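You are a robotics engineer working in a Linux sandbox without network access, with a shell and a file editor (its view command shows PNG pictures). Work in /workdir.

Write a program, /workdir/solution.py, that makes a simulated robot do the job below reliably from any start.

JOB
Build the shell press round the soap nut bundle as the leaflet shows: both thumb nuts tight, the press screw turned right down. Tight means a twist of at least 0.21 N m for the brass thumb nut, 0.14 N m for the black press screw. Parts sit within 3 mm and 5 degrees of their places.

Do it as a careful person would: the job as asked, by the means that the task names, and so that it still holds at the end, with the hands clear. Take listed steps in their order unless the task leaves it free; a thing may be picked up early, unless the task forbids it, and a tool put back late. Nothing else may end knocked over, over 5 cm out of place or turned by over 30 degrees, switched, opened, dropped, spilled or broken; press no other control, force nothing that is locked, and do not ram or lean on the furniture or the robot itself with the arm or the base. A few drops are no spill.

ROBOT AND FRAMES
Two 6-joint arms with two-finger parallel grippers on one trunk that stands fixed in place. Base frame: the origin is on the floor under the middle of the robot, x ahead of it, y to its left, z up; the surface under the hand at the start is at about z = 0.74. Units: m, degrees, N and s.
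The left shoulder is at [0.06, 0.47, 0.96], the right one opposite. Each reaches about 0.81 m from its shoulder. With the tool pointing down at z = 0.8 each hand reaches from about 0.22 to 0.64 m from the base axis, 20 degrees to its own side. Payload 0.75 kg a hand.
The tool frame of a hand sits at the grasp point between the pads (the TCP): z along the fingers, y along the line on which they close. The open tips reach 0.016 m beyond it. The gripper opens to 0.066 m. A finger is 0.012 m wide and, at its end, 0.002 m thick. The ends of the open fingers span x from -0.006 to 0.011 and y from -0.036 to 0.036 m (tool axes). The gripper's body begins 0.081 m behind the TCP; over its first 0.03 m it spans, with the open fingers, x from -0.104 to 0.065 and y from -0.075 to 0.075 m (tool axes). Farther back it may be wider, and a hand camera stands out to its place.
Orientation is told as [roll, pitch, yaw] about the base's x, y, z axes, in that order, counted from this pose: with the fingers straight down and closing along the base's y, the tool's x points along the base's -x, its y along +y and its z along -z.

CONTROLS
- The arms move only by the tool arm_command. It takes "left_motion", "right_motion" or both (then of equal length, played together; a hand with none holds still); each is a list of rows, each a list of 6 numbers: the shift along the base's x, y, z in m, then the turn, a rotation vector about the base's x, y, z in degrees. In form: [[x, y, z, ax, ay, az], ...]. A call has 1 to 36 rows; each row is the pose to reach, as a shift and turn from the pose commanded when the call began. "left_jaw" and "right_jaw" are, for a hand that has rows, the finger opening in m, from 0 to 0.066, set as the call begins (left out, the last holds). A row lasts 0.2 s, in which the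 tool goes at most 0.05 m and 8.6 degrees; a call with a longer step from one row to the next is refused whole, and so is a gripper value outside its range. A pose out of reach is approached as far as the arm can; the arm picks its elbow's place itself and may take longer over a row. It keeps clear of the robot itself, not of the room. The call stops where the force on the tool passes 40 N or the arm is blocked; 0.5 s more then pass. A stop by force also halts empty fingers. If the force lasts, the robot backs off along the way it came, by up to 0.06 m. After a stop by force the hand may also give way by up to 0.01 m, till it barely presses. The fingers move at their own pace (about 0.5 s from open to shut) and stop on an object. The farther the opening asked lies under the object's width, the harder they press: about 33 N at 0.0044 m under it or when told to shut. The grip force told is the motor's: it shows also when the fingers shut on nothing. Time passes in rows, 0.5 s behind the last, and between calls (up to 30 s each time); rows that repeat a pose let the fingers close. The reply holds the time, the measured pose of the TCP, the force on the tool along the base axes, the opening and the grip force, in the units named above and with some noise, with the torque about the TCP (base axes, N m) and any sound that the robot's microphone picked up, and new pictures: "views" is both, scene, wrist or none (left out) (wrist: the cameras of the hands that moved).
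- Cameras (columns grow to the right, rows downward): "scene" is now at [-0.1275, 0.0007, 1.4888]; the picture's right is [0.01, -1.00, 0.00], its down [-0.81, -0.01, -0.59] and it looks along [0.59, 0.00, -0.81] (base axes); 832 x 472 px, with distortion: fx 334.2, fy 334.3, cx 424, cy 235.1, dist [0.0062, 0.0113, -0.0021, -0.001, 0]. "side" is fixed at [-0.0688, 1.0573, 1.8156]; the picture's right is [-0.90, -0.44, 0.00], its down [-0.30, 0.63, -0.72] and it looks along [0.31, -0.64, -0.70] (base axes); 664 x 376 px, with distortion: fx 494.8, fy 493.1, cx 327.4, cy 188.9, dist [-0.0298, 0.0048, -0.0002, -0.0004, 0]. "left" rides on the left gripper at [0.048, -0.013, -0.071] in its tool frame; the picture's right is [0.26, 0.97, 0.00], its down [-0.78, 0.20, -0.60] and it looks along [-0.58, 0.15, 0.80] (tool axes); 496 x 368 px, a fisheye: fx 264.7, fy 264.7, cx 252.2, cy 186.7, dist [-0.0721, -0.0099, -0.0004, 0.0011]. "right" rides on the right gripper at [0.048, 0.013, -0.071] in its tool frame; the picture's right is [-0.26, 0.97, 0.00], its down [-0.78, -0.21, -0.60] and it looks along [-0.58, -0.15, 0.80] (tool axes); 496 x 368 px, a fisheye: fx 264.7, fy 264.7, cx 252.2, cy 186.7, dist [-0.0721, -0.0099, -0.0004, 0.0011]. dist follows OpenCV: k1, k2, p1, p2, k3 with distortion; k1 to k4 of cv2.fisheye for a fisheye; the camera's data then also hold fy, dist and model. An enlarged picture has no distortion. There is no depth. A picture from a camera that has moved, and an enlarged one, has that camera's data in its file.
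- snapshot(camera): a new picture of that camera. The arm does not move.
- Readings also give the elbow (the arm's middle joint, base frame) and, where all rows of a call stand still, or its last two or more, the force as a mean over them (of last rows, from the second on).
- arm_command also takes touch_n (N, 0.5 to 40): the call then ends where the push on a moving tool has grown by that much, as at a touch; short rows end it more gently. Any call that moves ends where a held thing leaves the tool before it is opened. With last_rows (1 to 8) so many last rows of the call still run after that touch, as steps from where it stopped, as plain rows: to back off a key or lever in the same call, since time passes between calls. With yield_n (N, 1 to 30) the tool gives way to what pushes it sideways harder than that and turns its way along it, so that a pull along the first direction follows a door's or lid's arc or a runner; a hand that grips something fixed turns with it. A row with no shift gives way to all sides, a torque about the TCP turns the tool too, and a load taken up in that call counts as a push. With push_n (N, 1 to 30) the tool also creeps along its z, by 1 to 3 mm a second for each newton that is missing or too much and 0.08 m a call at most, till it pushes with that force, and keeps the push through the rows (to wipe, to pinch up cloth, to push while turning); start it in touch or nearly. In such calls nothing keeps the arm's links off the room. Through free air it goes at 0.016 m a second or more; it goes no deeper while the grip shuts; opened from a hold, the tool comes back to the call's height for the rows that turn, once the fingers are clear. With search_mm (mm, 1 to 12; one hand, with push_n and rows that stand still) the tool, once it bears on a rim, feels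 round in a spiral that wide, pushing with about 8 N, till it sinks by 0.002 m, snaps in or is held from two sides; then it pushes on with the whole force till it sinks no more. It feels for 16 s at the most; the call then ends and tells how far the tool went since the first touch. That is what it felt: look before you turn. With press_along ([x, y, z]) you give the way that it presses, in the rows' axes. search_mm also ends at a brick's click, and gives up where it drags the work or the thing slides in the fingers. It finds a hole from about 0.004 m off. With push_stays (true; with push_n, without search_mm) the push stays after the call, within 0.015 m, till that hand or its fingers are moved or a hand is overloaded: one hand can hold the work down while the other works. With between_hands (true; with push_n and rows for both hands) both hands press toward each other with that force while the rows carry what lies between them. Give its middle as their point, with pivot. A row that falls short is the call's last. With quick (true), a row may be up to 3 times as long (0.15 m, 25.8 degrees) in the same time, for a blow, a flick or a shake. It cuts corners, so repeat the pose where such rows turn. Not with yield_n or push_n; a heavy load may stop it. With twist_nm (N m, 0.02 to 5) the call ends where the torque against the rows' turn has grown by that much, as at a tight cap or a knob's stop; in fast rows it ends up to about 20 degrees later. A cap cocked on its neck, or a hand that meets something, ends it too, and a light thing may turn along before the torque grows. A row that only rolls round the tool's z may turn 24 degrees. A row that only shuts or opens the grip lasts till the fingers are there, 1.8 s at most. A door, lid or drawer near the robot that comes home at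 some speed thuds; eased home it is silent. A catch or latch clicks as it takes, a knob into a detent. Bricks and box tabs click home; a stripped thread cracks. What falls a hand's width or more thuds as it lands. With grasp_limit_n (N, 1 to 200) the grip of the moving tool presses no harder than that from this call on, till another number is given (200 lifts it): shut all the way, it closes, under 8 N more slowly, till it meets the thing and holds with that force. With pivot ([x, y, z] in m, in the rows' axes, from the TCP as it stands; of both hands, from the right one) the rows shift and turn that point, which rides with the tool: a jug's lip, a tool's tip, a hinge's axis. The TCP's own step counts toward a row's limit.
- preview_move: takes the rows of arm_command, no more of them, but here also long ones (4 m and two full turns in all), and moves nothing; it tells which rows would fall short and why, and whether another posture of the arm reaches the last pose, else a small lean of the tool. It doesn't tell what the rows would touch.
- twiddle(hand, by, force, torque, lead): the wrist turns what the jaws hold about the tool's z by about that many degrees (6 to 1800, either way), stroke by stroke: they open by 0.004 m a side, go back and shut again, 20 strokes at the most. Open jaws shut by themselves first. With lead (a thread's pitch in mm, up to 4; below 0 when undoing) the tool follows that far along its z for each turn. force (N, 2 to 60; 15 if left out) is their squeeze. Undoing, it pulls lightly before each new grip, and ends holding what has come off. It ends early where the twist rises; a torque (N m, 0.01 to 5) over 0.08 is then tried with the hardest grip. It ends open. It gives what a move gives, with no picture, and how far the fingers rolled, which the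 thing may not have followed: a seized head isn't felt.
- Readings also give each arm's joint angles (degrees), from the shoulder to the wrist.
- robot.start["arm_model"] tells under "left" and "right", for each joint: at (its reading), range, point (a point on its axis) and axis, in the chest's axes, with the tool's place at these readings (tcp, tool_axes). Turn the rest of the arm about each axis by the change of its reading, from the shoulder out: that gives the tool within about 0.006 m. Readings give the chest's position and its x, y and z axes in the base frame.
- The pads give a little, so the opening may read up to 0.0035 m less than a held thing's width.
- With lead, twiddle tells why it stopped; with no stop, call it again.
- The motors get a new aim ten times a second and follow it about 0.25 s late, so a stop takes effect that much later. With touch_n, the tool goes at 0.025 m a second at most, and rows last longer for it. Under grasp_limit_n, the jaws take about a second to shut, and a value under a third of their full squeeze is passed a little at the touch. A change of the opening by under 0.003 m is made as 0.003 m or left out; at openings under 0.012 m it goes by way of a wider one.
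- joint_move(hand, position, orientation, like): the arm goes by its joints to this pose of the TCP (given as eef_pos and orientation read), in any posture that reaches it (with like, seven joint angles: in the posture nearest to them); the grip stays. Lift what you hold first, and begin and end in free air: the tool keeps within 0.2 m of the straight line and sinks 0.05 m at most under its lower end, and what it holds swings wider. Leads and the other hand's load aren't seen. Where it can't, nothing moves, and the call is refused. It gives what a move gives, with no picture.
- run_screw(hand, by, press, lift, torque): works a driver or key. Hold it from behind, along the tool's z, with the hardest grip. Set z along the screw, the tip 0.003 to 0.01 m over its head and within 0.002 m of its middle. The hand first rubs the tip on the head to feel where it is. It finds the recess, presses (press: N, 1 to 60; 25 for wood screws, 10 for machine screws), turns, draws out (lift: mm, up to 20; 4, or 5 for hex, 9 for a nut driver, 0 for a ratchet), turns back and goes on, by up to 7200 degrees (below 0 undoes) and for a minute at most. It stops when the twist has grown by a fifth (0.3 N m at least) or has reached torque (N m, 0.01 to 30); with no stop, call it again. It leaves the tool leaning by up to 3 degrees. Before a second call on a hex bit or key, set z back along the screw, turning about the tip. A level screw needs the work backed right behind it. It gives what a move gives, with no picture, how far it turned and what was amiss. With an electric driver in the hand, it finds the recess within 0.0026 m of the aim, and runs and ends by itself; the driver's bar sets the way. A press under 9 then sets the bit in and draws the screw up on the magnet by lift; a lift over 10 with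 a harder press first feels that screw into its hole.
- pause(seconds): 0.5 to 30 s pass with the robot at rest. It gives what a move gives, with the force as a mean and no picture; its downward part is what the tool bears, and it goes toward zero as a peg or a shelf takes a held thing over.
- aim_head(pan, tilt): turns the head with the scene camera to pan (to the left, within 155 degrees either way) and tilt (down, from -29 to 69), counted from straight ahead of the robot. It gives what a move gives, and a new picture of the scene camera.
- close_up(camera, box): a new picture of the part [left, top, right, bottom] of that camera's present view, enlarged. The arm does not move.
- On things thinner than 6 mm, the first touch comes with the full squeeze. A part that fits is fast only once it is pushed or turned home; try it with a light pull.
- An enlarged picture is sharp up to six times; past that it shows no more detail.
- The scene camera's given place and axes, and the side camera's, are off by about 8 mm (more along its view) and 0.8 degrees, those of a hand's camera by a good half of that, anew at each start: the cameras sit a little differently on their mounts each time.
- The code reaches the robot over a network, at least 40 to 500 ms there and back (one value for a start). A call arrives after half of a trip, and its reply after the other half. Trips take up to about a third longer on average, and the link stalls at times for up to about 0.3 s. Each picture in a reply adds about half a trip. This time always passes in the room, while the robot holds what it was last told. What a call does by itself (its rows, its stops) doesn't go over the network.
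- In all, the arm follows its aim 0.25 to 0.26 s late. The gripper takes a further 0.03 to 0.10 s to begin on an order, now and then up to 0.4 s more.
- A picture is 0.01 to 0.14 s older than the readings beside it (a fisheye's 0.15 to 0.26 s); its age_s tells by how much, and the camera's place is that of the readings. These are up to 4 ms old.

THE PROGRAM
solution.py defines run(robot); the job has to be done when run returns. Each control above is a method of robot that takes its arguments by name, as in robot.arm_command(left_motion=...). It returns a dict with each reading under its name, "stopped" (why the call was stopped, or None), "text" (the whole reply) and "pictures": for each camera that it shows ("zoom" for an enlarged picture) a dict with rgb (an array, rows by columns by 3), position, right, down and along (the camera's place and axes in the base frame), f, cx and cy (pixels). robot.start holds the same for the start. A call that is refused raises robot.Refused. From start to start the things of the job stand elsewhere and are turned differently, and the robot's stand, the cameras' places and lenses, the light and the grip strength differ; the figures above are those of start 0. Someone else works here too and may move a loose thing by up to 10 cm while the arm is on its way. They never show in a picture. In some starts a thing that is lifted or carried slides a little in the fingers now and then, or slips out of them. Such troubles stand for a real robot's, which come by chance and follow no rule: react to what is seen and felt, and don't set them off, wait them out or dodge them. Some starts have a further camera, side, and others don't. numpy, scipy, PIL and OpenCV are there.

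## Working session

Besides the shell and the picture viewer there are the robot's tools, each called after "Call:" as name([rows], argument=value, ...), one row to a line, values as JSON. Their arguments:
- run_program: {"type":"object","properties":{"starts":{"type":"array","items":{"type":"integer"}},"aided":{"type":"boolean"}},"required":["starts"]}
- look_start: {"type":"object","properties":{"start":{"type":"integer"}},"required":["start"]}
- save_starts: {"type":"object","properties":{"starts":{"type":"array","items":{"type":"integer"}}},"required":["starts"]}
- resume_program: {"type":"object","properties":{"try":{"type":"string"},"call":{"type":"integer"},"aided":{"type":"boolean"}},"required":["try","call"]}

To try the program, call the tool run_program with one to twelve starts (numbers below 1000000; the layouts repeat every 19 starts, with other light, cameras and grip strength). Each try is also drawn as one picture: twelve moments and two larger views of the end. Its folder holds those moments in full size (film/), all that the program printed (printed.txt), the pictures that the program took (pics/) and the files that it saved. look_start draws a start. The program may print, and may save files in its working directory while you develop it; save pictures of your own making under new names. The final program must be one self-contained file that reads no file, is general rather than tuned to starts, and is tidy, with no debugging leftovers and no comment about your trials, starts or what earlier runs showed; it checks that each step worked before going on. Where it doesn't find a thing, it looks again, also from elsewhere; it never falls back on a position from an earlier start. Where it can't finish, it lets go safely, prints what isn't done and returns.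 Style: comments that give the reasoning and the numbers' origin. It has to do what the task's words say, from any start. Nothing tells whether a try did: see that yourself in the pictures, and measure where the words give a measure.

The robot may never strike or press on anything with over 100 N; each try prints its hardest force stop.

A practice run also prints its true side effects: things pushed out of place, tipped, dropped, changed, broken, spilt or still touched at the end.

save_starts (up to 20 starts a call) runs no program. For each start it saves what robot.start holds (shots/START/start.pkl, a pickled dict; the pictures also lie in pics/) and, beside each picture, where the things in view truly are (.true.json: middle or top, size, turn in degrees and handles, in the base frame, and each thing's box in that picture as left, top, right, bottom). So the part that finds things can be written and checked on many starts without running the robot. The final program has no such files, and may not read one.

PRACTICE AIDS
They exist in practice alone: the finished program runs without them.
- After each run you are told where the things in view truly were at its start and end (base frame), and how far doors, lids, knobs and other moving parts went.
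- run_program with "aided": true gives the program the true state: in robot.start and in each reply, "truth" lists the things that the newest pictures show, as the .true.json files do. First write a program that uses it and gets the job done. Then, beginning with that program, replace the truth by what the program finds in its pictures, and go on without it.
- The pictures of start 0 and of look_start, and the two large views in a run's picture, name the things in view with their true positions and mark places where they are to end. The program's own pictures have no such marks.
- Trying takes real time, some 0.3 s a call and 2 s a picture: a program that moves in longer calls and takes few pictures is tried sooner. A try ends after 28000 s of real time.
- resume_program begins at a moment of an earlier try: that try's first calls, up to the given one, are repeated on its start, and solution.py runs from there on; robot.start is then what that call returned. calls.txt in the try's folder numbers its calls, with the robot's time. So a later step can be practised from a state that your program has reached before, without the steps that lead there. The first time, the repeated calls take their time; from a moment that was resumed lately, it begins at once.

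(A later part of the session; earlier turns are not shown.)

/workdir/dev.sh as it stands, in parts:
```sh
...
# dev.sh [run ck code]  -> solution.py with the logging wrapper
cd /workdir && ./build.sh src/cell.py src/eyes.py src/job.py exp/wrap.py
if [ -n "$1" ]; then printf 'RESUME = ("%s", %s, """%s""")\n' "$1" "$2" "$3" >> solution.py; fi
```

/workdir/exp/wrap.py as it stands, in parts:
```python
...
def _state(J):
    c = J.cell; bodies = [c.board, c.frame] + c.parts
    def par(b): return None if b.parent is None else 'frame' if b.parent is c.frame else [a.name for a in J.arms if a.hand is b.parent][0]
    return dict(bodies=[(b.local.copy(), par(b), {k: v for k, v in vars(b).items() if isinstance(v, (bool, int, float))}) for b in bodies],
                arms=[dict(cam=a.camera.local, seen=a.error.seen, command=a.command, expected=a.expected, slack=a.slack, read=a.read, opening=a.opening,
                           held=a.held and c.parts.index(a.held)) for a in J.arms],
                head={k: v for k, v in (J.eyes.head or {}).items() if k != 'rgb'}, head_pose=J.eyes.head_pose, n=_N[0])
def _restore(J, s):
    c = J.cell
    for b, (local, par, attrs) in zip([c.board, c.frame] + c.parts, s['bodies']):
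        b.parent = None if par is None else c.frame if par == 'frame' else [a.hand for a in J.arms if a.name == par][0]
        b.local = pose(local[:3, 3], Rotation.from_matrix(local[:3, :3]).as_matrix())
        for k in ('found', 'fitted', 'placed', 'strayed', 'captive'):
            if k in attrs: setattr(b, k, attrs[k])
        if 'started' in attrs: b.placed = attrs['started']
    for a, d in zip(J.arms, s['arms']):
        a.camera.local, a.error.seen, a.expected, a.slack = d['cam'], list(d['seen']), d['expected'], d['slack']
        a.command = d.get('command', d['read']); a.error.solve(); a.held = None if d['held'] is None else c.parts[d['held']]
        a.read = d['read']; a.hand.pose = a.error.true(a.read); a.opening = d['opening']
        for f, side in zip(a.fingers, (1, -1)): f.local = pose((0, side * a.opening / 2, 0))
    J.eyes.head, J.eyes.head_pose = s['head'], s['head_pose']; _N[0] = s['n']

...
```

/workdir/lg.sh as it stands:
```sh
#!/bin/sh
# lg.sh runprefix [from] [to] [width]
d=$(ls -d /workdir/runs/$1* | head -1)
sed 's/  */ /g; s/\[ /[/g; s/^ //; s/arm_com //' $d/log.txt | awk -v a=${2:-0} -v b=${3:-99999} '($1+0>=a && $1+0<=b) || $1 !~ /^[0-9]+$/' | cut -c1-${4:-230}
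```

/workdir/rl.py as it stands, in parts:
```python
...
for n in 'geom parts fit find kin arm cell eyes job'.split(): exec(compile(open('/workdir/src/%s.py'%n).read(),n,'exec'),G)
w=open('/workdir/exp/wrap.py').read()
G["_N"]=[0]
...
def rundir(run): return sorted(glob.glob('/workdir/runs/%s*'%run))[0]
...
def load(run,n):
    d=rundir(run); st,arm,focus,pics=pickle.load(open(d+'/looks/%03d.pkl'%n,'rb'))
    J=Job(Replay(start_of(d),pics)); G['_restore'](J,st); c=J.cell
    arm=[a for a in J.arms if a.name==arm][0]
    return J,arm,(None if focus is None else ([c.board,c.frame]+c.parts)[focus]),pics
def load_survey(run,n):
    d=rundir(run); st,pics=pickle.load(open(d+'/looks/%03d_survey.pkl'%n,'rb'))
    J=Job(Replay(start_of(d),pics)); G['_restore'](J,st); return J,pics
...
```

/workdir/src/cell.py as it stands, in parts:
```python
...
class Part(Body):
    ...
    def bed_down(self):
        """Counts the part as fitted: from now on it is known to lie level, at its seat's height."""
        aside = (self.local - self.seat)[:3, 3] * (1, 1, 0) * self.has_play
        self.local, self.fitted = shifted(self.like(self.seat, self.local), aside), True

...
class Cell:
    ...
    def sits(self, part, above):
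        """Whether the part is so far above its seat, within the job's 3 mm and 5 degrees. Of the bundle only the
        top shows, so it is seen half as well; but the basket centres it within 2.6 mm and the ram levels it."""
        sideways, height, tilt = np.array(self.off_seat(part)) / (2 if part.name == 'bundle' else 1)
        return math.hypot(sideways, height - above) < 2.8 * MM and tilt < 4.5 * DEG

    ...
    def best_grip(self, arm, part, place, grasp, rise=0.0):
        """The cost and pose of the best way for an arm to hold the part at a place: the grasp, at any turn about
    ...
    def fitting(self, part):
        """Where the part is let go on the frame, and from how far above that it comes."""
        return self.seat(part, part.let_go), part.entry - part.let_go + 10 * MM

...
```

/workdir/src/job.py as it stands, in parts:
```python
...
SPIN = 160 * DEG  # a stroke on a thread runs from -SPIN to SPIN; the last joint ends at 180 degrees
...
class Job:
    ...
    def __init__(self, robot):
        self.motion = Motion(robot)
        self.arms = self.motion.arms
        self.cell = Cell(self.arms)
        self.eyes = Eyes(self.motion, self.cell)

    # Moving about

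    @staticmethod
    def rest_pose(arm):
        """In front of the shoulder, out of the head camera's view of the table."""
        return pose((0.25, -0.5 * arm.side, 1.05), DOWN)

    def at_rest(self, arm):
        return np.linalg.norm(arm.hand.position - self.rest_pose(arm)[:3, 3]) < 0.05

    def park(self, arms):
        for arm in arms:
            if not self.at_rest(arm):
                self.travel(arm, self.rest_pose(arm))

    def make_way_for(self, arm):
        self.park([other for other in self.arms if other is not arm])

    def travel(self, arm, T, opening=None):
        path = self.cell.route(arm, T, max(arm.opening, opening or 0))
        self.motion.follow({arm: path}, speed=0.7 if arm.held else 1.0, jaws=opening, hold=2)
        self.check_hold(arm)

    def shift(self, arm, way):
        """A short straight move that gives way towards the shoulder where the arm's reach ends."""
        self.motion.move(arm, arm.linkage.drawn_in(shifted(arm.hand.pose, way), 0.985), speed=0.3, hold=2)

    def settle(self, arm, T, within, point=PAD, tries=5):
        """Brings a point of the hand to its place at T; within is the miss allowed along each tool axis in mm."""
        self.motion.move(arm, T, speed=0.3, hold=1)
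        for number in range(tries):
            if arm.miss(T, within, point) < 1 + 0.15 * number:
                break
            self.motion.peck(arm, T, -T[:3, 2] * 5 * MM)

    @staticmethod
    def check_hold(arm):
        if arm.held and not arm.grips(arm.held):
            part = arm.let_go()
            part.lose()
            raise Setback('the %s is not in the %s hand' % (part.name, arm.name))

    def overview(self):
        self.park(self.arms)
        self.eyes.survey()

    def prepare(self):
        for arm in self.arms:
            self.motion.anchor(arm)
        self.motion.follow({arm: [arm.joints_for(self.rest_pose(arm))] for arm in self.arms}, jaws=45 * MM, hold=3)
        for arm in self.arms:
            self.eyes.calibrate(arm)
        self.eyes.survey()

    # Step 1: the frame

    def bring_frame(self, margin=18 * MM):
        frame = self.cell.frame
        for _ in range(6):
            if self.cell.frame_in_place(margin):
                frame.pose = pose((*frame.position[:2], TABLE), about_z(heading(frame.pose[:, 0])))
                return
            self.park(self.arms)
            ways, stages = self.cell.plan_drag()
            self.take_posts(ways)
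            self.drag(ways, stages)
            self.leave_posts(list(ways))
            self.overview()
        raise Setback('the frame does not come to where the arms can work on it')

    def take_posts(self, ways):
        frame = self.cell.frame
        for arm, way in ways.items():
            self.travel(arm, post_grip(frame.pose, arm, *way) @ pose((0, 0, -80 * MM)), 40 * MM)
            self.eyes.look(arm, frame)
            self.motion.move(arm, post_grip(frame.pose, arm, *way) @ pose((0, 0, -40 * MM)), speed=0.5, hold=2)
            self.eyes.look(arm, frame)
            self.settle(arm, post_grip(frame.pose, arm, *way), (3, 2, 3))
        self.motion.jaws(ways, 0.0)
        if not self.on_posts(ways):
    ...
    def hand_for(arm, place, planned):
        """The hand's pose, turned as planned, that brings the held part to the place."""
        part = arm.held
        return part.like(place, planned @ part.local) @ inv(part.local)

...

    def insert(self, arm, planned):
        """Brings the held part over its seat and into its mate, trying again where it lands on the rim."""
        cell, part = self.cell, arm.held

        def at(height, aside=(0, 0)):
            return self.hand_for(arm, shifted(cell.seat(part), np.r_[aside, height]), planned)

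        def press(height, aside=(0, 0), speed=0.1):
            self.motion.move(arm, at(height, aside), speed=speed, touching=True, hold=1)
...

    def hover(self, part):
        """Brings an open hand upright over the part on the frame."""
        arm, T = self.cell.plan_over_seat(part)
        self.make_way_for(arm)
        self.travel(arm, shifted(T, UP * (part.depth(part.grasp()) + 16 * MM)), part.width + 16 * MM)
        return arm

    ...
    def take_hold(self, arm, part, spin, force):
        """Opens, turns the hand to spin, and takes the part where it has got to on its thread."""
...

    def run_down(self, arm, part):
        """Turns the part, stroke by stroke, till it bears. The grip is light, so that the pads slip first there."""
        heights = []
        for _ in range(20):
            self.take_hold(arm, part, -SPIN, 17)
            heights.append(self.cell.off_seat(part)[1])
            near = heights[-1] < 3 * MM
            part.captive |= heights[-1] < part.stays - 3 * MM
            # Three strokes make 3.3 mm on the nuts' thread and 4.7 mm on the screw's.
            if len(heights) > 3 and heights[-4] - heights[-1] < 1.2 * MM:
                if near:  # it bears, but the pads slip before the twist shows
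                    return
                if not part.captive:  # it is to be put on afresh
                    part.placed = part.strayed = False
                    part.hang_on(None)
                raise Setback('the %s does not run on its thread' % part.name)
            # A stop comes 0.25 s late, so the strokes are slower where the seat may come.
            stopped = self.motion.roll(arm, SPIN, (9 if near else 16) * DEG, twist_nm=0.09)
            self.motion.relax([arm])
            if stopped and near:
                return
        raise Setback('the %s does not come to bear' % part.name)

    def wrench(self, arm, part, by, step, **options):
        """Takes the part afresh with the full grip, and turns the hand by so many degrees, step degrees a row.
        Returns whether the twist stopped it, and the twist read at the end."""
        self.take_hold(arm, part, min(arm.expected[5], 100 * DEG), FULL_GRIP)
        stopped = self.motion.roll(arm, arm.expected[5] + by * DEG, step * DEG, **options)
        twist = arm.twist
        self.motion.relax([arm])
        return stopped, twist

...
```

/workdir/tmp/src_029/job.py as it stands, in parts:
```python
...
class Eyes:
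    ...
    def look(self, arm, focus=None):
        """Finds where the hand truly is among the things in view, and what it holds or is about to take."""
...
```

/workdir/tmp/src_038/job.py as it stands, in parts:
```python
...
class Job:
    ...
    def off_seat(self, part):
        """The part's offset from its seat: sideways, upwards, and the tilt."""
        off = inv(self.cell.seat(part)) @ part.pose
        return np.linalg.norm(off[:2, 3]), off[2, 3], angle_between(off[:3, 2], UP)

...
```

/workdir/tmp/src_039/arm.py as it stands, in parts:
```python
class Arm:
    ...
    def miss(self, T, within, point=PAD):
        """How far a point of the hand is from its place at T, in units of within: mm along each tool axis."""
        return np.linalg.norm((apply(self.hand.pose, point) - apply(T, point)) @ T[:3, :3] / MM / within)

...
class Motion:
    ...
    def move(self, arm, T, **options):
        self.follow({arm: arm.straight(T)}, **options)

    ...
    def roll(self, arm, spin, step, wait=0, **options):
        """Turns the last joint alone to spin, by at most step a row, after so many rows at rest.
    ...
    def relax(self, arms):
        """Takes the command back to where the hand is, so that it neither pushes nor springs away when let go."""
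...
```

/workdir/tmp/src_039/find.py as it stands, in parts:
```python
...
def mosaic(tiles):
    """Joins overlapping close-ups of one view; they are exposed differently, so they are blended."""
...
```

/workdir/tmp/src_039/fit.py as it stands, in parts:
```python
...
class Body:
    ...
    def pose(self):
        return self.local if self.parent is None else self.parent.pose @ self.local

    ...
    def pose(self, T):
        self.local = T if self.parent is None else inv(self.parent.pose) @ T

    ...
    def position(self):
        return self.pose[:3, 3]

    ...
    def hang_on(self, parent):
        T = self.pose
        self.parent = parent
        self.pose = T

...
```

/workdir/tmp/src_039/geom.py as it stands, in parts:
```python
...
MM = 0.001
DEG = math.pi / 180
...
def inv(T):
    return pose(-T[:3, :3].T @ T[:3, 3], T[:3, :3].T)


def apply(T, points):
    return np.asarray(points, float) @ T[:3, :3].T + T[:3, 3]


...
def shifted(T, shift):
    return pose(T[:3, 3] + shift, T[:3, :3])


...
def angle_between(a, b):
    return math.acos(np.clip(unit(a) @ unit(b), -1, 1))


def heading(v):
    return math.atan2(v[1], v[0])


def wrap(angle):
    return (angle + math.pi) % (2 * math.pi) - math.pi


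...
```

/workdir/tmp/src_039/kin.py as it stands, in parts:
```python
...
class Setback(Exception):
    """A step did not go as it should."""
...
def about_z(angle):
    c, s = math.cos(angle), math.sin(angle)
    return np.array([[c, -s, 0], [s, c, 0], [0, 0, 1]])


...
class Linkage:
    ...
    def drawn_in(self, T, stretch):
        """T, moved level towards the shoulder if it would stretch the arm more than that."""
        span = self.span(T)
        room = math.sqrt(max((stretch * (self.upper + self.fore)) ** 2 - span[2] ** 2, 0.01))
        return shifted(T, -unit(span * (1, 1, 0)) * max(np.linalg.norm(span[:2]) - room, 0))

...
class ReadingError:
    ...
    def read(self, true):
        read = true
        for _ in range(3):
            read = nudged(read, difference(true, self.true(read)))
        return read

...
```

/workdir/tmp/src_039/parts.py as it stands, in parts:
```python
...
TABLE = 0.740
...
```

```bash
cd /workdir && python3 - <<'EOF'
def sub(path, old, new, count=1):
    s=open(path).read(); assert s.count(old)>=1, (path, old); open(path,'w').write(s.replace(old,new,count))
s=open('src/job.py').read()
a=s.index('    def insert('); b=s.index('    def hover(')
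s=s[:a]+'''    @staticmethod
    def viewpoint(arm, part, T):
        """T, or for the bridge, which hides the frame from straight above, a pose that looks past its edge."""
        return arm.linkage.drawn_in(T @ pose((0, -arm.side * 30 * MM, 0)), 0.985) if part.name == 'bridge' else T

    def line_up(self, arm, planned):
        """Holds the part a little over its mate and looks at both. Returns the hand's pose for fitting it,
        which is another than planned if the part has swung in the fingers."""
        cell, part = self.cell, arm.held
        seat, rise = cell.fitting(part)
        for _ in range(3):
            above = self.hand_for(arm, cell.seat(part, part.entry + 14 * MM), planned)
            self.travel(arm, self.viewpoint(arm, part, above))
            self.eyes.look(arm)
            if angle_between(self.hand_for(arm, seat, planned)[:3, 2], planned[:3, 2]) < 5 * DEG:
                return planned
            cost, planned = cell.best_grip(arm, part, seat, inv(part.local), rise)
            if cost == math.inf:
                break
        raise Setback('the %s sits too crooked in the hand' % part.name)

    def insert(self, arm, planned):
        """Brings the held part over its seat and into its mate, trying again where it lands on the rim."""
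        cell, part = self.cell, arm.held
        within = 0.9, 0.9, 2.5  # the fits have about 1 mm of play

        def at(height):
            return self.hand_for(arm, shifted(cell.seat(part), np.r_[aside, height]), planned)

        def press(height, speed=0.1):
            self.motion.move(arm, at(height), speed=speed, touching=True, hold=1)
            self.check_hold(arm)
            return cell.off_seat(part)[:2]

        for number in range(10):
            # From the fourth try on, the aim goes round by the golden angle.
            aside = (number > 2) * 1.1 * MM * np.array([math.cos(2.4 * number), math.sin(2.4 * number)])
            if number % 3 == 0:
                planned = self.line_up(arm, planned)
            self.settle(arm, at(part.entry + 4 * MM), within, part.local[:3, 3], tries=3)
            if number % 3 == 0 and part.name != 'bridge':
                self.eyes.look(arm)
                if arm.miss(at(part.entry + 3 * MM), (0.9, 0.9, 4), part.local[:3, 3]) > 1:
                    self.settle(arm, at(part.entry + 3 * MM), within, part.local[:3, 3], tries=3)
            sideways, height = press(max(part.entry - 8 * MM, part.let_go - 5 * MM))
            if part.name == 'nut':  # it sinks only 1.5 mm onto its stud, but cannot stay on top if this well centred
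                if height < part.entry - 1.2 * MM or height < part.entry + 0.5 * MM and sideways < 1.1 * MM:
                    return
            elif height < part.entry - 3 * MM:
                depth = part.entry - part.let_go
                if depth > 7 * MM:
                    height = press(part.let_go - (0 if part.name == 'bundle' else 4 * MM), speed=0.15)[1]
                if height < part.let_go + max(depth / 4, 3 * MM):
                    return
        raise Setback('the %s does not go into its place' % part.name)

    def check_placed(self, arm, part):
        """Looks whether the part sits on its seat, or on the start of its thread."""
        if part.name == 'bridge':
            self.motion.move(arm, self.viewpoint(arm, part, arm.hand.pose), speed=0.3, hold=2)
        part.hang_on(self.cell.frame)
        try:
            self.eyes.look(arm, part)
            part.placed = self.cell.sits(part, part.stays)
        finally:
            if not part.placed:
                part.hang_on(None)
        return part.placed

'''+s[b:]
a=s.index('    def run_down('); b=s.index('    def wrench(')
s=s[:a]+'''    def run_down(self, arm, part):
        """Turns the part, stroke by stroke, till it bears. The grip is light, so that the pads slip first there."""
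        heights = []
        for _ in range(20):
            self.take_hold(arm, part, -SPIN, 17)
            # The arm stands alike at each look, so its own readings best tell how far the part has come down.
            heights.append(apply(arm.read @ inv(arm.hand.pose), part.position)[2])
            near = self.cell.off_seat(part)[1] < 3.5 * MM
            part.captive |= near or heights[0] - heights[-1] > 1.5 * MM
            # Three strokes make 3.3 mm on the nuts' thread and 4.7 mm on the screw's.
            if len(heights) > 3 and heights[-4] - heights[-1] < 1.2 * MM:
                if near:  # it bears, but the pads slip before the twist shows
                    return
                if not part.captive:  # it is to be put on afresh
                    part.placed = part.strayed = False
                    part.hang_on(None)
                raise Setback('the %s does not run on its thread' % part.name)
            # A stop comes 0.25 s late, so the strokes are slower where the seat may come.
            stopped = self.motion.roll(arm, SPIN, (9 if near else 16) * DEG, twist_nm=0.09)
            self.motion.relax([arm])
            if stopped and near:
                return
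        raise Setback('the %s does not come to bear' % part.name)

'''+s[b:]
open('src/job.py','w').write(s)
EOF
cat > tmp/t54.py <<'EOF'
# read-world height of the threaded part in successive looks
import sys,re
from rl import *
for run in sys.argv[1:]:
    d=rundir(run); out=[]
    for f in sorted(os.listdir(d+'/looks'),key=lambda f:int(re.match(r'\d+',f).group())):
        if not re.match(r'\d+\.pkl',f): continue
        J,arm,focus,pics=load(run,int(f[:-4])); c=J.cell
        if not (focus and focus.name!='frame' and focus.twist and focus.placed and abs(arm.expected[5]+SPIN)<0.05): continue
        for p in c.parts:
            if p.fitted: p.bed_down()
        c.frame.pose=pose((*c.frame.position[:2], TABLE), about_z(heading(c.frame.pose[:, 0])))
        try: J.eyes.look(arm,focus)
        except Setback: out.append('!')
        out.append('%s%s %.1f/%.1f'%(focus.name[0],arm.name[0],apply(arm.read @ inv(arm.hand.pose), focus.position)[2]/MM-880,c.off_seat(focus)[1]/MM))
    print(run[-2:],'  '.join(out),flush=True)
EOF
export OMP_NUM_THREADS=1; export PYTHONPATH=/workdir:$PYTHONPATH; (python3 tmp/t54.py 039_start26 039_start37 039_start30 > tmp/o1.txt 2>&1 & python3 tmp/t54.py 039_start32 039_start33 > tmp/o2.txt 2>&1; wait); cat tmp/o1.txt tmp/o2.txt
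```

```text
26 
37 
30 
32 
33 
```

```bash
cd /workdir && sed -i 's/isinstance(v, (bool, int, float))/isinstance(v, (bool, int, float, np.bool_))/' exp/wrap.py && python3 - <<'EOF'
s=open('/workdir/exp/wrap.py').read()
s=s.replace("        if 'started' in attrs: b.placed = attrs['started']\n","        if 'twist' in attrs and 'placed' not in attrs: b.placed = par == 'frame'\n")
open('/workdir/exp/wrap.py','w').write(s)
EOF
export OMP_NUM_THREADS=1; export PYTHONPATH=/workdir:$PYTHONPATH; (python3 tmp/t54.py 039_start26 039_start37 039_start30 > tmp/o1.txt 2>&1 & python3 tmp/t54.py 039_start32 039_start33 > tmp/o2.txt 2>&1; wait); cat tmp/o1.txt tmp/o2.txt
```

```text
26 nl 7.2/9.9  nl 6.4/6.0  nl 5.3/5.0  nl 4.2/3.9  nl 4.3/5.2  nl 3.5/2.9  nl 2.2/1.6  nl 1.3/0.3
37 nl 7.8/9.3  nl 6.9/8.5  nl 6.1/7.8  nl 5.1/4.7
30 nl 10.0/7.3  nl 8.7/5.9  nl 7.6/5.1  nl 6.8/3.8  nl 5.6/2.8  nl 4.6/1.6  nl 3.4/0.3  nl 2.6/-1.0  nr 7.2/6.8  nr 5.8/5.6  nr 4.7/4.5  nr 3.7/3.4  nr 2.1/2.2  nr 1.4/1.1  nr 0.4/0.1  sr -4.7/11.4  sr -6.7/9.0  sr -8.6/7.4  sr -9.8/6.1  sr -11.3/4.4  sr -13.2/2.8  sr -14.5/1.4
32 nl 9.8/6.2  nl 9.6/5.6  nl 8.3/4.6  nl 7.6/3.6  nl 6.3/2.4  nl 5.2/1.3  nl 3.9/0.5  nl 2.7/-0.6  nr 8.5/6.6  nr 7.6/5.8  nr 6.3/4.5  nr 5.0/3.3  nr 4.1/2.2  nr 3.1/1.1  nr 1.5/-0.0  sr -2.3/11.4  sr -4.4/9.4  sr -6.1/7.7  sr -7.5/6.3  sr -8.8/4.9  sr -10.8/3.0  sr -11.9/1.7
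33 nl 8.5/9.0  nl 7.3/5.9  nl 6.5/5.3  nl 4.5/2.2  nl 4.1/3.4  nl 3.1/2.4  nl 1.6/1.2  nl 1.0/-0.1  nl 1.4/2.0  nr 7.6/6.4  nr 6.9/5.4  nr 5.8/4.4  nr 4.8/3.4  nr 3.7/2.3  nr 2.5/1.2  nr 1.7/0.1  sr -3.4/11.1  sr -5.3/9.3  sr -7.1/7.4  sr -8.2/6.1  sr -9.6/5.0  sr -11.6/2.9  sr -13.1/1.5
```

```bash
cd /workdir && ./lg.sh 039_start26 378 440 250 | grep -v "^[0-9]* [0-9]* [lr] \[" | head -40; ls runs/039_start26/looks | tail -22 | tr '\n' ' '; cat > tmp/t52.py <<'EOF'
from rl import *
J,pics=load_survey('039_start26',357)
P=mosaic(pics); im=np.ascontiguousarray(P.rgb[...,::-1]).astype(np.uint8)
a=cv2.imread('runs/039_start26/looks/361.jpg'); a=cv2.resize(a,(im.shape[1]*2//3,a.shape[0]*(im.shape[1]*2//3)//a.shape[1]))
im=cv2.resize(im[:700],None,fx=2/3,fy=2/3); a=cv2.resize(a,(im.shape[1],a.shape[0]))
cv2.imwrite('tmp/m.png',np.vstack([im,a]))
EOF
export OMP_NUM_THREADS=1; export PYTHONPATH=/workdir:$PYTHONPATH; python3 tmp/t52.py
```

```text
380 636 SURVEY fra[267.7 -37.4 738.3] t0.0 y93.4 | nut[697.3 237.6 745.5] t42.2 | nut[545. -242.8 747.9] t0.0 | scr[606.8 -199.4 747.9] t0.0 y28.5
380 636 TRUTH fra[264 -25 815] y-85 t0 | nut[546 -224 755] y115 t0 | nut[546 -224 755] y115 t0 | scr[607 -179 773] y-90 t0
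380 636 == fit nut
380 636 PLAN nut left -75 (array([437.1, 6.8, 753. ]), 40)
380 636 == pick left nut
384 656 LOOK l d[0.4 0.3 1.7 0.2 0.3 -0.1] sup 0.62/170 | nut sup 0.57/69 d[2.6 1.9 3.4 6.2 37. 4.7] [699.9 239.5 748.9] t79.3 TRUE[546 -224 755] y115 t0
384 656 PLAN nut left -105 (array([434.8, 9.4, 759.3]), 70)
384 656 == pick left nut
390 675 LOOK l d[-1.7 0.1 -0. 0.1 -0. -0. ] sup 0.43/92 | nut sup 0.50/70 d[-10.4 -0.8 0.7 -0. 7.1 -0. ] [689.4 238.7 749.6] t86.4 TRUE[546 -224 755] y115 t0
393 678 LOOK l d[1.4 0.9 -1.9 -0. -0.3 -0.1] sup 0.62/114 | nut sup 0.72/105 d[1.6 1.3 0.8 -0. 5.4 0.1] [691.1 239.9 750.4] t91.8 TRUE[546 -224 755] y115 t0
396 684 settled [0.9 0.6 -1.8] rot [-0.1 -0.2 0.2]
397 685 TEXT {} left hand out of reach, approached as far as the arm can: row 2 (row 2: joint 2 at its end (1 is at the shoulder); short by 0.004 m and 0.0 degrees)
397 685 !! SETBACK in send : a move ended early: left hand out of reach, approached as far as the arm can
397 685 == recover
401 692 joint_m l [661.1 257. 795.8] o65.9 F[-7 3 1] w[5 61 -161] 
407 699 SURVEY fra[267.6 -37.4 738.3] t0.0 y93.4 | nut[697.3 237.4 745.4] t41.9 | nut[544.7 -242.3 747.8] t0.0 | scr[606.3 -198.6 747.8] t0.0 y28.7
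407 699 TRUTH fra[264 -25 815] y-85 t0 | nut[546 -224 755] y116 t0 | nut[546 -224 755] y116 t0 | scr[606 -179 773] y-90 t0
407 699 == fit nut
407 699 PLAN nut left -75 (array([437.1, 7.2, 753. ]), 40)
407 699 == pick left nut
411 719 LOOK l d[0.1 -0.2 1.7 0.1 0.1 0.1] sup 0.63/186 | nut sup 0.68/104 d[12.2 4.5 6. -89.6 -7.6 155. ] [709.5 241.9 751.4] t101.9 TRUE[546 -224 755] y116 t0
411 719 PLAN nut left 75 (array([437.1, 7.2, 753. ]), 40)
411 719 == pick left nut
417 742 !! SETBACK in look : the nut is not where it was
417 742 LOOK l d[-0.3 -0.3 -1.2 -0. -0.3 0.1] sup 0.57/117 | nut sup 0.29/119 d[0. 0. 0. 0. 0. 0.] [709.5 241.9 751.4] t101.9 TRUE[546 -224 755] y116 t0
417 742 == recover
421 748 joint_m l [646. 261.2 844.2] o65.9 F[-3 1 1] w[-2 36 -157] 
427 755 SURVEY fra[267.8 -37.4 738.2] t0.0 y93.4 | nut[693.9 236.3 748.5] t42.3 | nut[544.6 -242.3 747.9] t0.0 | scr[606.2 -198.6 747.9] t0.0 y28.7
427 755 TRUTH fra[264 -25 815] y-85 t0 | nut[546 -224 755] y116 t0 | nut[546 -224 755] y116 t0 | scr[606 -179 773] y-90 t0
427 755 == fit nut
427 755 PLAN nut left -75 (array([437.1, 7.2, 753. ]), 40)
427 755 == pick left nut
431 775 LOOK l d[0.1 0. 0.6 0.1 0.2 -0. ] sup 0.53/192 | nut sup 0.64/114 d[-15.1 0.6 3.9 6.3 46.5 1.5] [678.8 236.9 752.3] t89.0 TRUE[546 -224 755] y116 t0
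431 775 PLAN nut left -120 (array([434.8, 10.1, 761.8]), 90)
431 775 == pick left nut
436 794 LOOK l d[-0.1 -0.9 0.3 0.2 0.1 0. ] sup 0.65/133 | nut sup 0.63/103 d[-1.4 3. -1.5 -0.4 -7.8 1.4] [677.4 239.8 750.8] t81.3 TRUE[546 -224 755] y116 t0
439 796 LOOK l d[-0.1 1.7 0.2 0.1 0. 0.2] sup 0.54/90 | nut sup 0.60/83 d[-3.9 0.9 0.2 -0.1 -1.2 0.6] [673.5 240.8 751.1] t80.1 TRUE[546 -224 755] y116 t0
417.pkl 427_survey.pkl 431.jpg 431.pkl 436.jpg 436.pkl 439.jpg 439.pkl 456_survey.pkl 460_survey.pkl 464_survey.pkl 468.jpg 468.pkl 472.jpg 472.pkl 479.jpg 479.pkl 486.jpg 486.pkl 492.jpg 492.pkl 503_survey.pkl 
```

View /workdir/tmp/m.png

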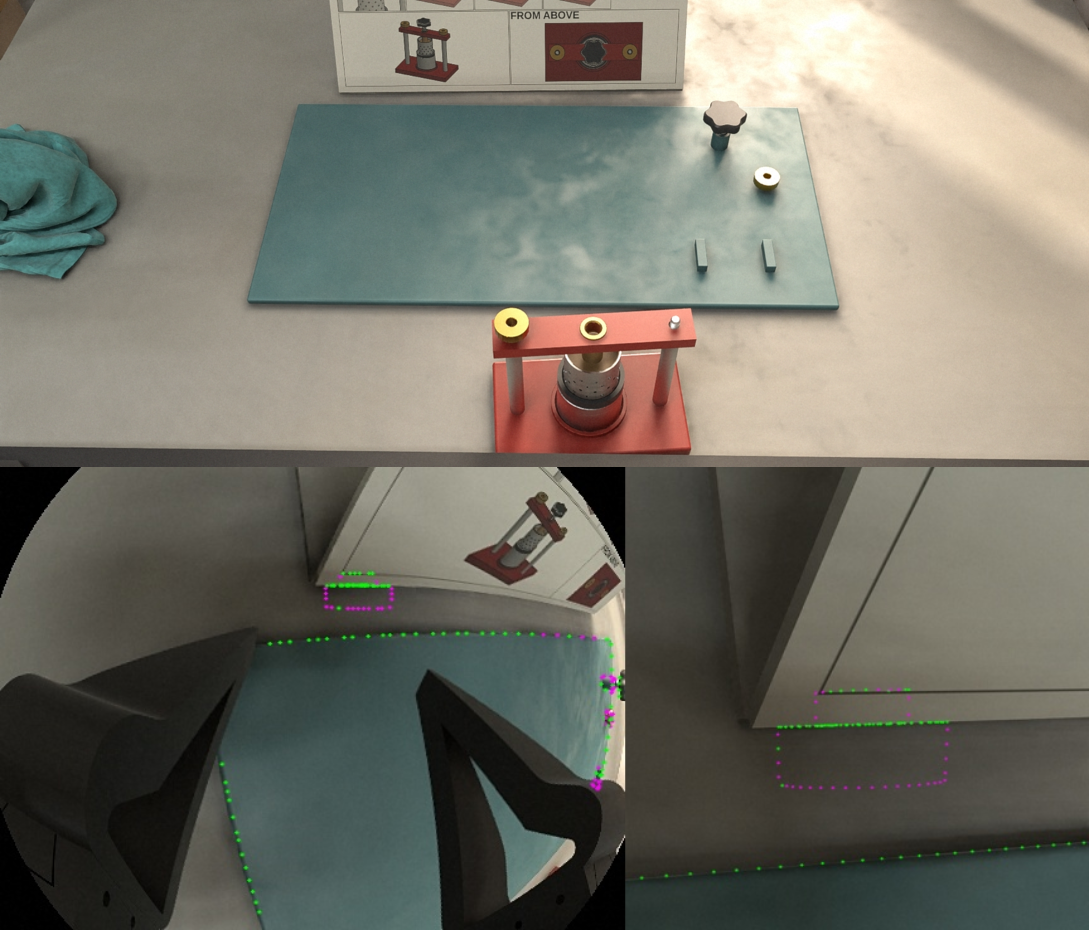

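```bash
cd /workdir && cat tmp/t41.py; grep -c SURVEY runs/039*/log.txt; grep "SETBACK" runs/039*/log.txt | grep -v "held thing left\|start20\|start19\|start26\|start37" | cut -c6-160
```

```text
# replay a logged survey and a logged look with the present sources
from rl import *
import time
for run in ('030_start22','030_start24','030_start29'):
    d=rundir(run)
    for f in sorted(glob.glob(d+'/looks/*_survey.pkl'),key=lambda f:int(os.path.basename(f).split('_')[0]))[:4:3]:
        n=int(os.path.basename(f).split('_')[0]); J,pics=load_survey(run,n); c=J.cell
        if J.eyes.head_pose is None:
            J.motion.robot.aim_head=lambda **k: {'pictures':{'scene':J.motion.robot.start['pictures']['scene']}}; J.motion.robot.pause=lambda **k:{}
        t=time.time(); J.eyes.survey()
        print(run,n,'%.0fs'%(time.time()-t),' | '.join(b.name[:3]+(ps(b) if getattr(b,'found',1) else ' MISSING') for b in [c.frame]+c.parts if not getattr(b,'fitted',0)).replace('  ',' '))
runs/039_start19/log.txt:11
runs/039_start20/log.txt:15
runs/039_start26/log.txt:13
runs/039_start28/log.txt:4
runs/039_start30/log.txt:7
runs/039_start31/log.txt:5
runs/039_start32/log.txt:6
runs/039_start33/log.txt:7
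runs/039_start34/log.txt:2
runs/039_start35/log.txt:2
runs/039_start36/log.txt:7
runs/039_start37/log.txt:12
039_start28/log.txt:278  464 !! SETBACK in insert : the bridge does not go into its place
039_start28/log.txt:418  678 !! SETBACK in insert : the bridge does not go into its place
039_start30/log.txt:244  448 !! SETBACK in look : the bundle is not where it was
039_start30/log.txt:480  962 !! SETBACK in screw_on : the nut is not right down
039_start31/log.txt:270  490 !! SETBACK in pick : the bundle is not in the right hand
039_start32/log.txt:155  307 !! SETBACK in look : the sieve is not where it was
039_start32/log.txt:383  779 !! SETBACK in screw_on : the nut is not right down
039_start33/log.txt:210  357 !! SETBACK in look : the basket is not where it was
039_start36/log.txt:225  394 !! SETBACK in look : the basket is not where it was
```

```bash
cd /workdir && for r in 30 31 32 33 36 20; do n=$(grep "SETBACK in \(look\|pick\)" runs/039_start$r/log.txt | head -1 | awk '{print $1}'); echo "--- $r $n"; ./lg.sh 039_start$r $((n-8)) $((n+22)) 210 | grep "LOOK\|SURVEY\|TRUTH\|PLAN\|SETB"; done
```

```text
--- 30 244
238 436 LOOK l d[0.4 0.7 0.1 -0.1 0. -0.1] sup 0.69/913 | basket sup 0.98/212 d[0.7 0.6 -2.3 -0.1 -0.3 -0.1] [259.4 -37.4 804.4] t0.2 seat[-0.9 -0.1 0.5] t0.2 TRUE[266 -39 828] y-28 t0
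238 436 PLAN bundle left 0 None
241 444 LOOK l d[1.3 0.5 -0.5 -0.2 -0.1 -0.3] sup 0.88/235 | bundle sup 0.73/124 d[-0.3 -0. 0.7 0. 0. 0. ] [508.8 218.5 748.7] t0.0 TRUE[513 217 763] y-93 t0
244 448 !! SETBACK in look : the bundle is not where it was
244 448 LOOK l d[-0.1 0.3 -0.4 -0. -0.1 0. ] sup 0.48/246 | bundle sup 0.15/131 d[0. 0. 0. 0. 0. 0.] [508.8 218.5 748.7] t0.0 TRUE[558 132 763] y-89 t0
253 459 SURVEY fra[259.1 -36. 739.4] t0.0 y91.6 | bun[552.9 133. 747.9] t0.0 | ram[422.9 151.4 747.8] t0.0 | bri[394.1 -170.6 753. ] t16.6 y94.0 | nut[498.4 -289. 747.9] t0.0 | nut[546.5 -154.5 747.9] t0.0 | sc
253 459 TRUTH fra[266 -39 815] y-88 t0 | bun[558 132 763] y-89 t0 | ram[429 150 763] y-76 t0 | bri[398 -172 762] y95 t16 | nut[506 -290 755] y57 t0 | nut[553 -156 755] y48 t0 | scr[589 -228 773] y-93 t0
253 459 PLAN bundle left 8 None
256 469 LOOK l d[-0.8 0.4 0.7 -0.2 0.1 -0.1] sup 0.91/152 | bundle sup 0.78/128 d[0. 0.1 0.5 0. -0. -0. ] [552.9 133.1 748.5] t0.0 TRUE[558 132 763] y-89 t0
259 474 LOOK l d[-0.3 -0.1 -0.1 -0. 0. -0.1] sup 0.88/163 | bundle sup 0.79/129 d[0.4 0.3 0.1 0.9 -1.2 0. ] [553.3 133.4 748.6] t1.5 TRUE[558 132 763] y-89 t0
--- 31 270
264 481 LOOK r d[0.2 1.3 -0.1 -0.1 0. -0.1] sup 0.81/817 | bundle sup 0.91/87 d[-2. 1.6 3.2 1.2 1.9 0.4] [263.1 -36.9 808.1] t13.8 TRUE[264 -43 822] y-36 t15
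267 484 LOOK r d[-0.4 -0. 0. -0. -0. 0. ] sup 0.84/853 | bundle sup 0.91/87 d[0.1 1.1 0.1 2.2 -0.5 -0.2] [263.2 -35.8 808.2] t15.9 TRUE[264 -43 822] y-36 t15
270 490 !! SETBACK in pick : the bundle is not in the right hand
279 501 SURVEY fra[264.4 -42.8 740.5] t0.0 y-87.3 | bun[265.5 -42.2 804.7] t0.5 | ram[390.8 164.5 745.2] t23.3 | bri[447.6 -377.5 744. ] t5.8 y119.8 | nut[595.4 -339.3 747.9] t0.0 | nut[549.2 -235.3 747.8] t0.0
279 501 TRUTH fra[265 -44 815] y-88 t0 | bun[266 -43 819] y-42 t0 | ram[384 161 761] y-174 t22 | bri[444 -380 754] y119 t5 | nut[594 -343 755] y94 t0 | nut[548 -239 755] y73 t0 | scr[612 -276 773] y-91 t0
282 515 LOOK r d[0.1 -1.3 -0. 0.1 0. 0.1] sup 0.79/857 | bundle sup 0.85/96 d[-0.4 0.5 -0.3 1.2 0.2 0. ] [265.2 -41.7 804.4] t1.0 seat[-1.2 0.9 0. ] t1.0 TRUE[266 -43 819] y-42 t0
282 515 PLAN ram left 0 None
287 529 LOOK l d[0.4 0.8 -3.1 -0.2 -0.4 -0.2] sup 0.71/351 | ram sup 0.99/155 d[-0.2 -1.1 -0.7 -1.6 1. -0.7] [390.6 164.9 744.7] t22.3 TRUE[384 161 761] y-174 t22
290 532 LOOK l d[0.1 -0.1 -0.4 0. -0.2 -0. ] sup 0.78/366 | ram sup 0.95/147 d[0.1 0.1 -0.1 0.1 -0.1 0.1] [390.7 165. 744.6] t22.5 TRUE[384 161 761] y-174 t22
--- 32 155
151 297 LOOK l d[-0.3 0.4 0.3 0. 0. 0. ] sup 0.78/942 | cup sup 0.96/230 d[-0.3 0.6 0.1 0.1 0.3 -0.1] [266.2 -40.1 754.7] t0.3 seat[-0.7 -0.7 -0. ] t0.1 TRUE[279 -42 778] y66 t0
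151 297 PLAN sieve left 8 None
155 307 !! SETBACK in look : the sieve is not where it was
155 307 LOOK l d[-0.1 0.8 1.4 0. -0. 0.1] sup 0.35/441 | sieve sup 0.18/342 d[0. 0. 0. 0. 0. 0.] [579.8 264.1 747.7] t0.0 TRUE[605 190 756] y-95 t0
164 320 SURVEY fra[266.8 -38.6 738.6] t0.5 y88.9 | sie[590.1 195.4 748. ] t0.0 | bas[490.6 172.5 747.9] t0.0 | bun[497.7 288.1 747.8] t0.0 | ram[398.8 252.6 747.8] t0.0 | bri[378.2 -188.2 747.3] t0.0 y80.7 | nu
164 320 TRUTH fra[279 -41 815] y-92 t0 | sie[605 190 756] y-95 t0 | bas[505 168 772] y-90 t0 | bun[512 283 763] y-96 t0 | ram[414 249 763] y-2 t0 | bri[390 -191 755] y80 t0 | nut[486 -161 755] y-53 t0 | nut[548
164 320 PLAN sieve left 8 None
167 331 LOOK l d[0.1 -0.5 0.4 -0.1 -0.2 0.1] sup 0.88/451 | sieve sup 0.99/341 d[-0. -0.2 0.1 -0. -0. -129.1] [590. 195.1 748.1] t0.0 TRUE[605 190 756] y-95 t0
170 336 LOOK l d[0. 0.1 0.3 0. 0.1 -0. ] sup 0.94/450 | sieve sup 0.96/342 d[-0.1 0.1 0.1 0. -0. 0. ] [589.9 195.2 748.2] t0.0 TRUE[605 190 756] y-95 t0
177 350 LOOK l d[-0.8 1.1 -0.2 0. -0.1 -0.2] sup 0.82/658 | sieve sup 0.91/335 d[-0.9 1.2 3.7 -0. 0.5 0.1] TRUE[285 -41 826] y-112 t2
--- 33 210
205 344 LOOK l d[0.3 0. 0. -0. 0.1 0.1] sup 0.83/1077 | sieve sup 0.98/341 d[0.4 0.1 -0.3 0.6 0.2 0. ] [267.3 -40.6 794.3] t0.1 seat[-1.1 -0.4 0.2] t0.1 TRUE[263 -44 802] y-100 t0
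205 344 PLAN basket right 0 None
210 357 !! SETBACK in look : the basket is not where it was
210 357 LOOK r d[0.8 -2.6 0.1 0.5 0.4 0.3] sup 0.48/543 | basket sup 0.08/213 d[0. 0. 0. 0. 0. 0.] [504.7 -190.3 746.8] t0.0 TRUE[488 -143 772] y-7 t0
219 368 SURVEY fra[267.3 -39.6 739.6] t0.0 y94.2 | bas[492.1 -140.5 747.9] t0.0 | bun[518.8 201. 747.9] t0.0 | ram[505. 103. 747.8] t0.0 | bri[441.3 -252.3 757.6] t0.2 y5.8 | nut[550. -297.7 747.9] t0.0 | nut[5
219 368 TRUTH fra[263 -43 815] y-85 t0 | bas[488 -143 772] y-7 t0 | bun[512 198 763] y-179 t0 | ram[499 101 763] y159 t0 | bri[437 -255 765] y-174 t0 | nut[547 -300 755] y176 t0 | nut[583 -151 755] y-37 t0 | sc
219 368 PLAN basket right 0 None
222 376 LOOK r d[0.5 -1. -0.8 -0.2 -0. -0.1] sup 0.83/499 | basket sup 0.94/210 d[0.1 -0.4 -0.1 -0. -0. 57.7] [492.2 -140.8 747.9] t0.0 TRUE[488 -143 772] y-7 t0
225 379 LOOK r d[-0. -0. 0.1 0.1 0. -0.1] sup 0.88/461 | basket sup 0.94/207 d[0. 0. 0.1 0. 0. 0. ] [492.2 -140.8 748. ] t0.0 TRUE[488 -143 772] y-7 t0
231 390 LOOK r d[-1. -0.5 0.7 -0.1 0.1 0.1] sup 0.76/731 | basket sup 0.93/209 d[-0.3 0.4 -0.2 0. -0.3 0. ] TRUE[266 -42 851] y17 t1
--- 36 225
222 387 LOOK l d[0.4 0.2 -0.1 -0.1 -0. -0. ] sup 0.81/1004 | sieve sup 0.95/342 d[0.5 -0.2 -0.5 -0.1 -0.1 -0. ] [276.1 -1.6 794.1] t0.1 seat[-0.5 -0.6 0.1] t0.1 TRUE[272 -1 802] y100 t0
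222 387 PLAN basket left 0 None
225 394 !! SETBACK in look : the basket is not where it was
225 394 LOOK l d[-0.3 -1.1 0.4 0.1 -0.1 0.2] sup 0.44/287 | basket sup 0.05/206 d[0. 0. 0. 0. 0. 0.] [509.1 212.9 747.9] t0.0 TRUE[429 224 772] y-93 t0
234 404 SURVEY fra[275.6 -0.5 739.3] t0.0 y94.2 | bas[434.9 223.3 747.8] t0.0 | bun[511.9 303. 747.8] t0.0 | ram[404. 296.5 747.9] t0.0 | bri[402.5 -144. 756.1] t5.6 y105.8 | nut[539.8 -106. 747.5] t0.7 | nut[5
234 404 TRUTH fra[272 -1 815] y95 t0 | bas[429 224 772] y-93 t0 | bun[505 304 763] y-92 t0 | ram[398 297 763] y-151 t0 | bri[399 -143 763] y106 t6 | nut[536 -105 755] y161 t0 | nut[501 -216 755] y-92 t0 | scr[5
234 404 PLAN basket left 0 None
237 412 LOOK l d[0.1 -0.4 -0. 0. 0. 0. ] sup 0.78/425 | basket sup 0.90/210 d[-0.1 0.3 0.1 0. -0. 0. ] [434.8 223.6 747.9] t0.0 TRUE[429 224 772] y-93 t0
240 416 LOOK l d[-0.1 0.1 -0. -0.1 -0.2 0. ] sup 0.81/419 | basket sup 0.87/212 d[-0. 0. 0.1 0. 0. 0. ] [434.8 223.6 747.9] t0.0 TRUE[429 224 772] y-93 t0
247 429 LOOK l d[0.2 -0.2 -0.1 -0.1 0. -0. ] sup 0.76/759 | basket sup 0.95/215 d[-0.5 -0.1 0.3 -0.2 -0.4 0. ] TRUE[274 1 846] y-118 t1
--- 20 259
256 449 LOOK l d[0.6 0.1 -0.1 -0.2 0.1 -0.1] sup 0.69/868 | basket sup 0.99/196 d[0.9 -0.2 -1.1 0. 0.1 -0. ] [265.8 -37.7 804.9] t0.1 seat[0.7 0.4 0.4] t0.1 TRUE[264 -36 828] y-125 t0
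256 449 PLAN bundle left 0 None
259 457 !! SETBACK in look : the bundle is not where it was
259 457 LOOK l d[-0.3 0. -0.1 -0.1 -0.1 0. ] sup 0.56/238 | bundle sup 0.14/122 d[0. 0. 0. 0. 0. 0.] [505.1 252. 747.9] t0.0 TRUE[541 171 763] y78 t0
268 468 SURVEY fra[266. -36.8 739.5] t0.0 y-94.1 | bun[546. 166.7 747.7] t0.0 | ram[436.2 193.5 747.9] t0.0 | bri[414.9 -139.6 755.4] t27.4 y76.2 | nut[572.3 -245.3 747.9] t0.0 | nut[530.4 -113.8 747.9] t0.0 | 
268 468 TRUTH fra[264 -35 815] y-94 t0 | bun[541 171 763] y78 t0 | ram[432 197 763] y96 t0 | bri[411 -136 761] y75 t26 | nut[572 -241 755] y105 t0 | nut[529 -110 755] y-118 t0 | scr[607 -166 773] y-91 t0
268 468 PLAN bundle left 0 None
271 478 LOOK l d[-0.4 1.5 0.4 -0.2 0. -0.2] sup 0.92/151 | bundle sup 0.40/125 d[-0.5 0.4 -0. -0. -0. -0. ] [545.5 167.1 747.7] t0.0 TRUE[541 171 763] y78 t0
274 481 LOOK l d[0.9 -0.2 -0.6 0. -0. -0. ] sup 0.92/159 | bundle sup 0.83/131 d[0.4 0.2 0.1 0. -0. 0. ] [546. 167.3 747.8] t0.0 TRUE[541 171 763] y78 t0
281 494 LOOK l d[0.9 -0.2 -0.8 0. -0. -0.1] sup 0.76/567 | bundle sup 0.80/124 d[-0.2 0.8 -0.3 -1.6 -0.1 0. ] TRUE[270 -35 884] y34 t1
```

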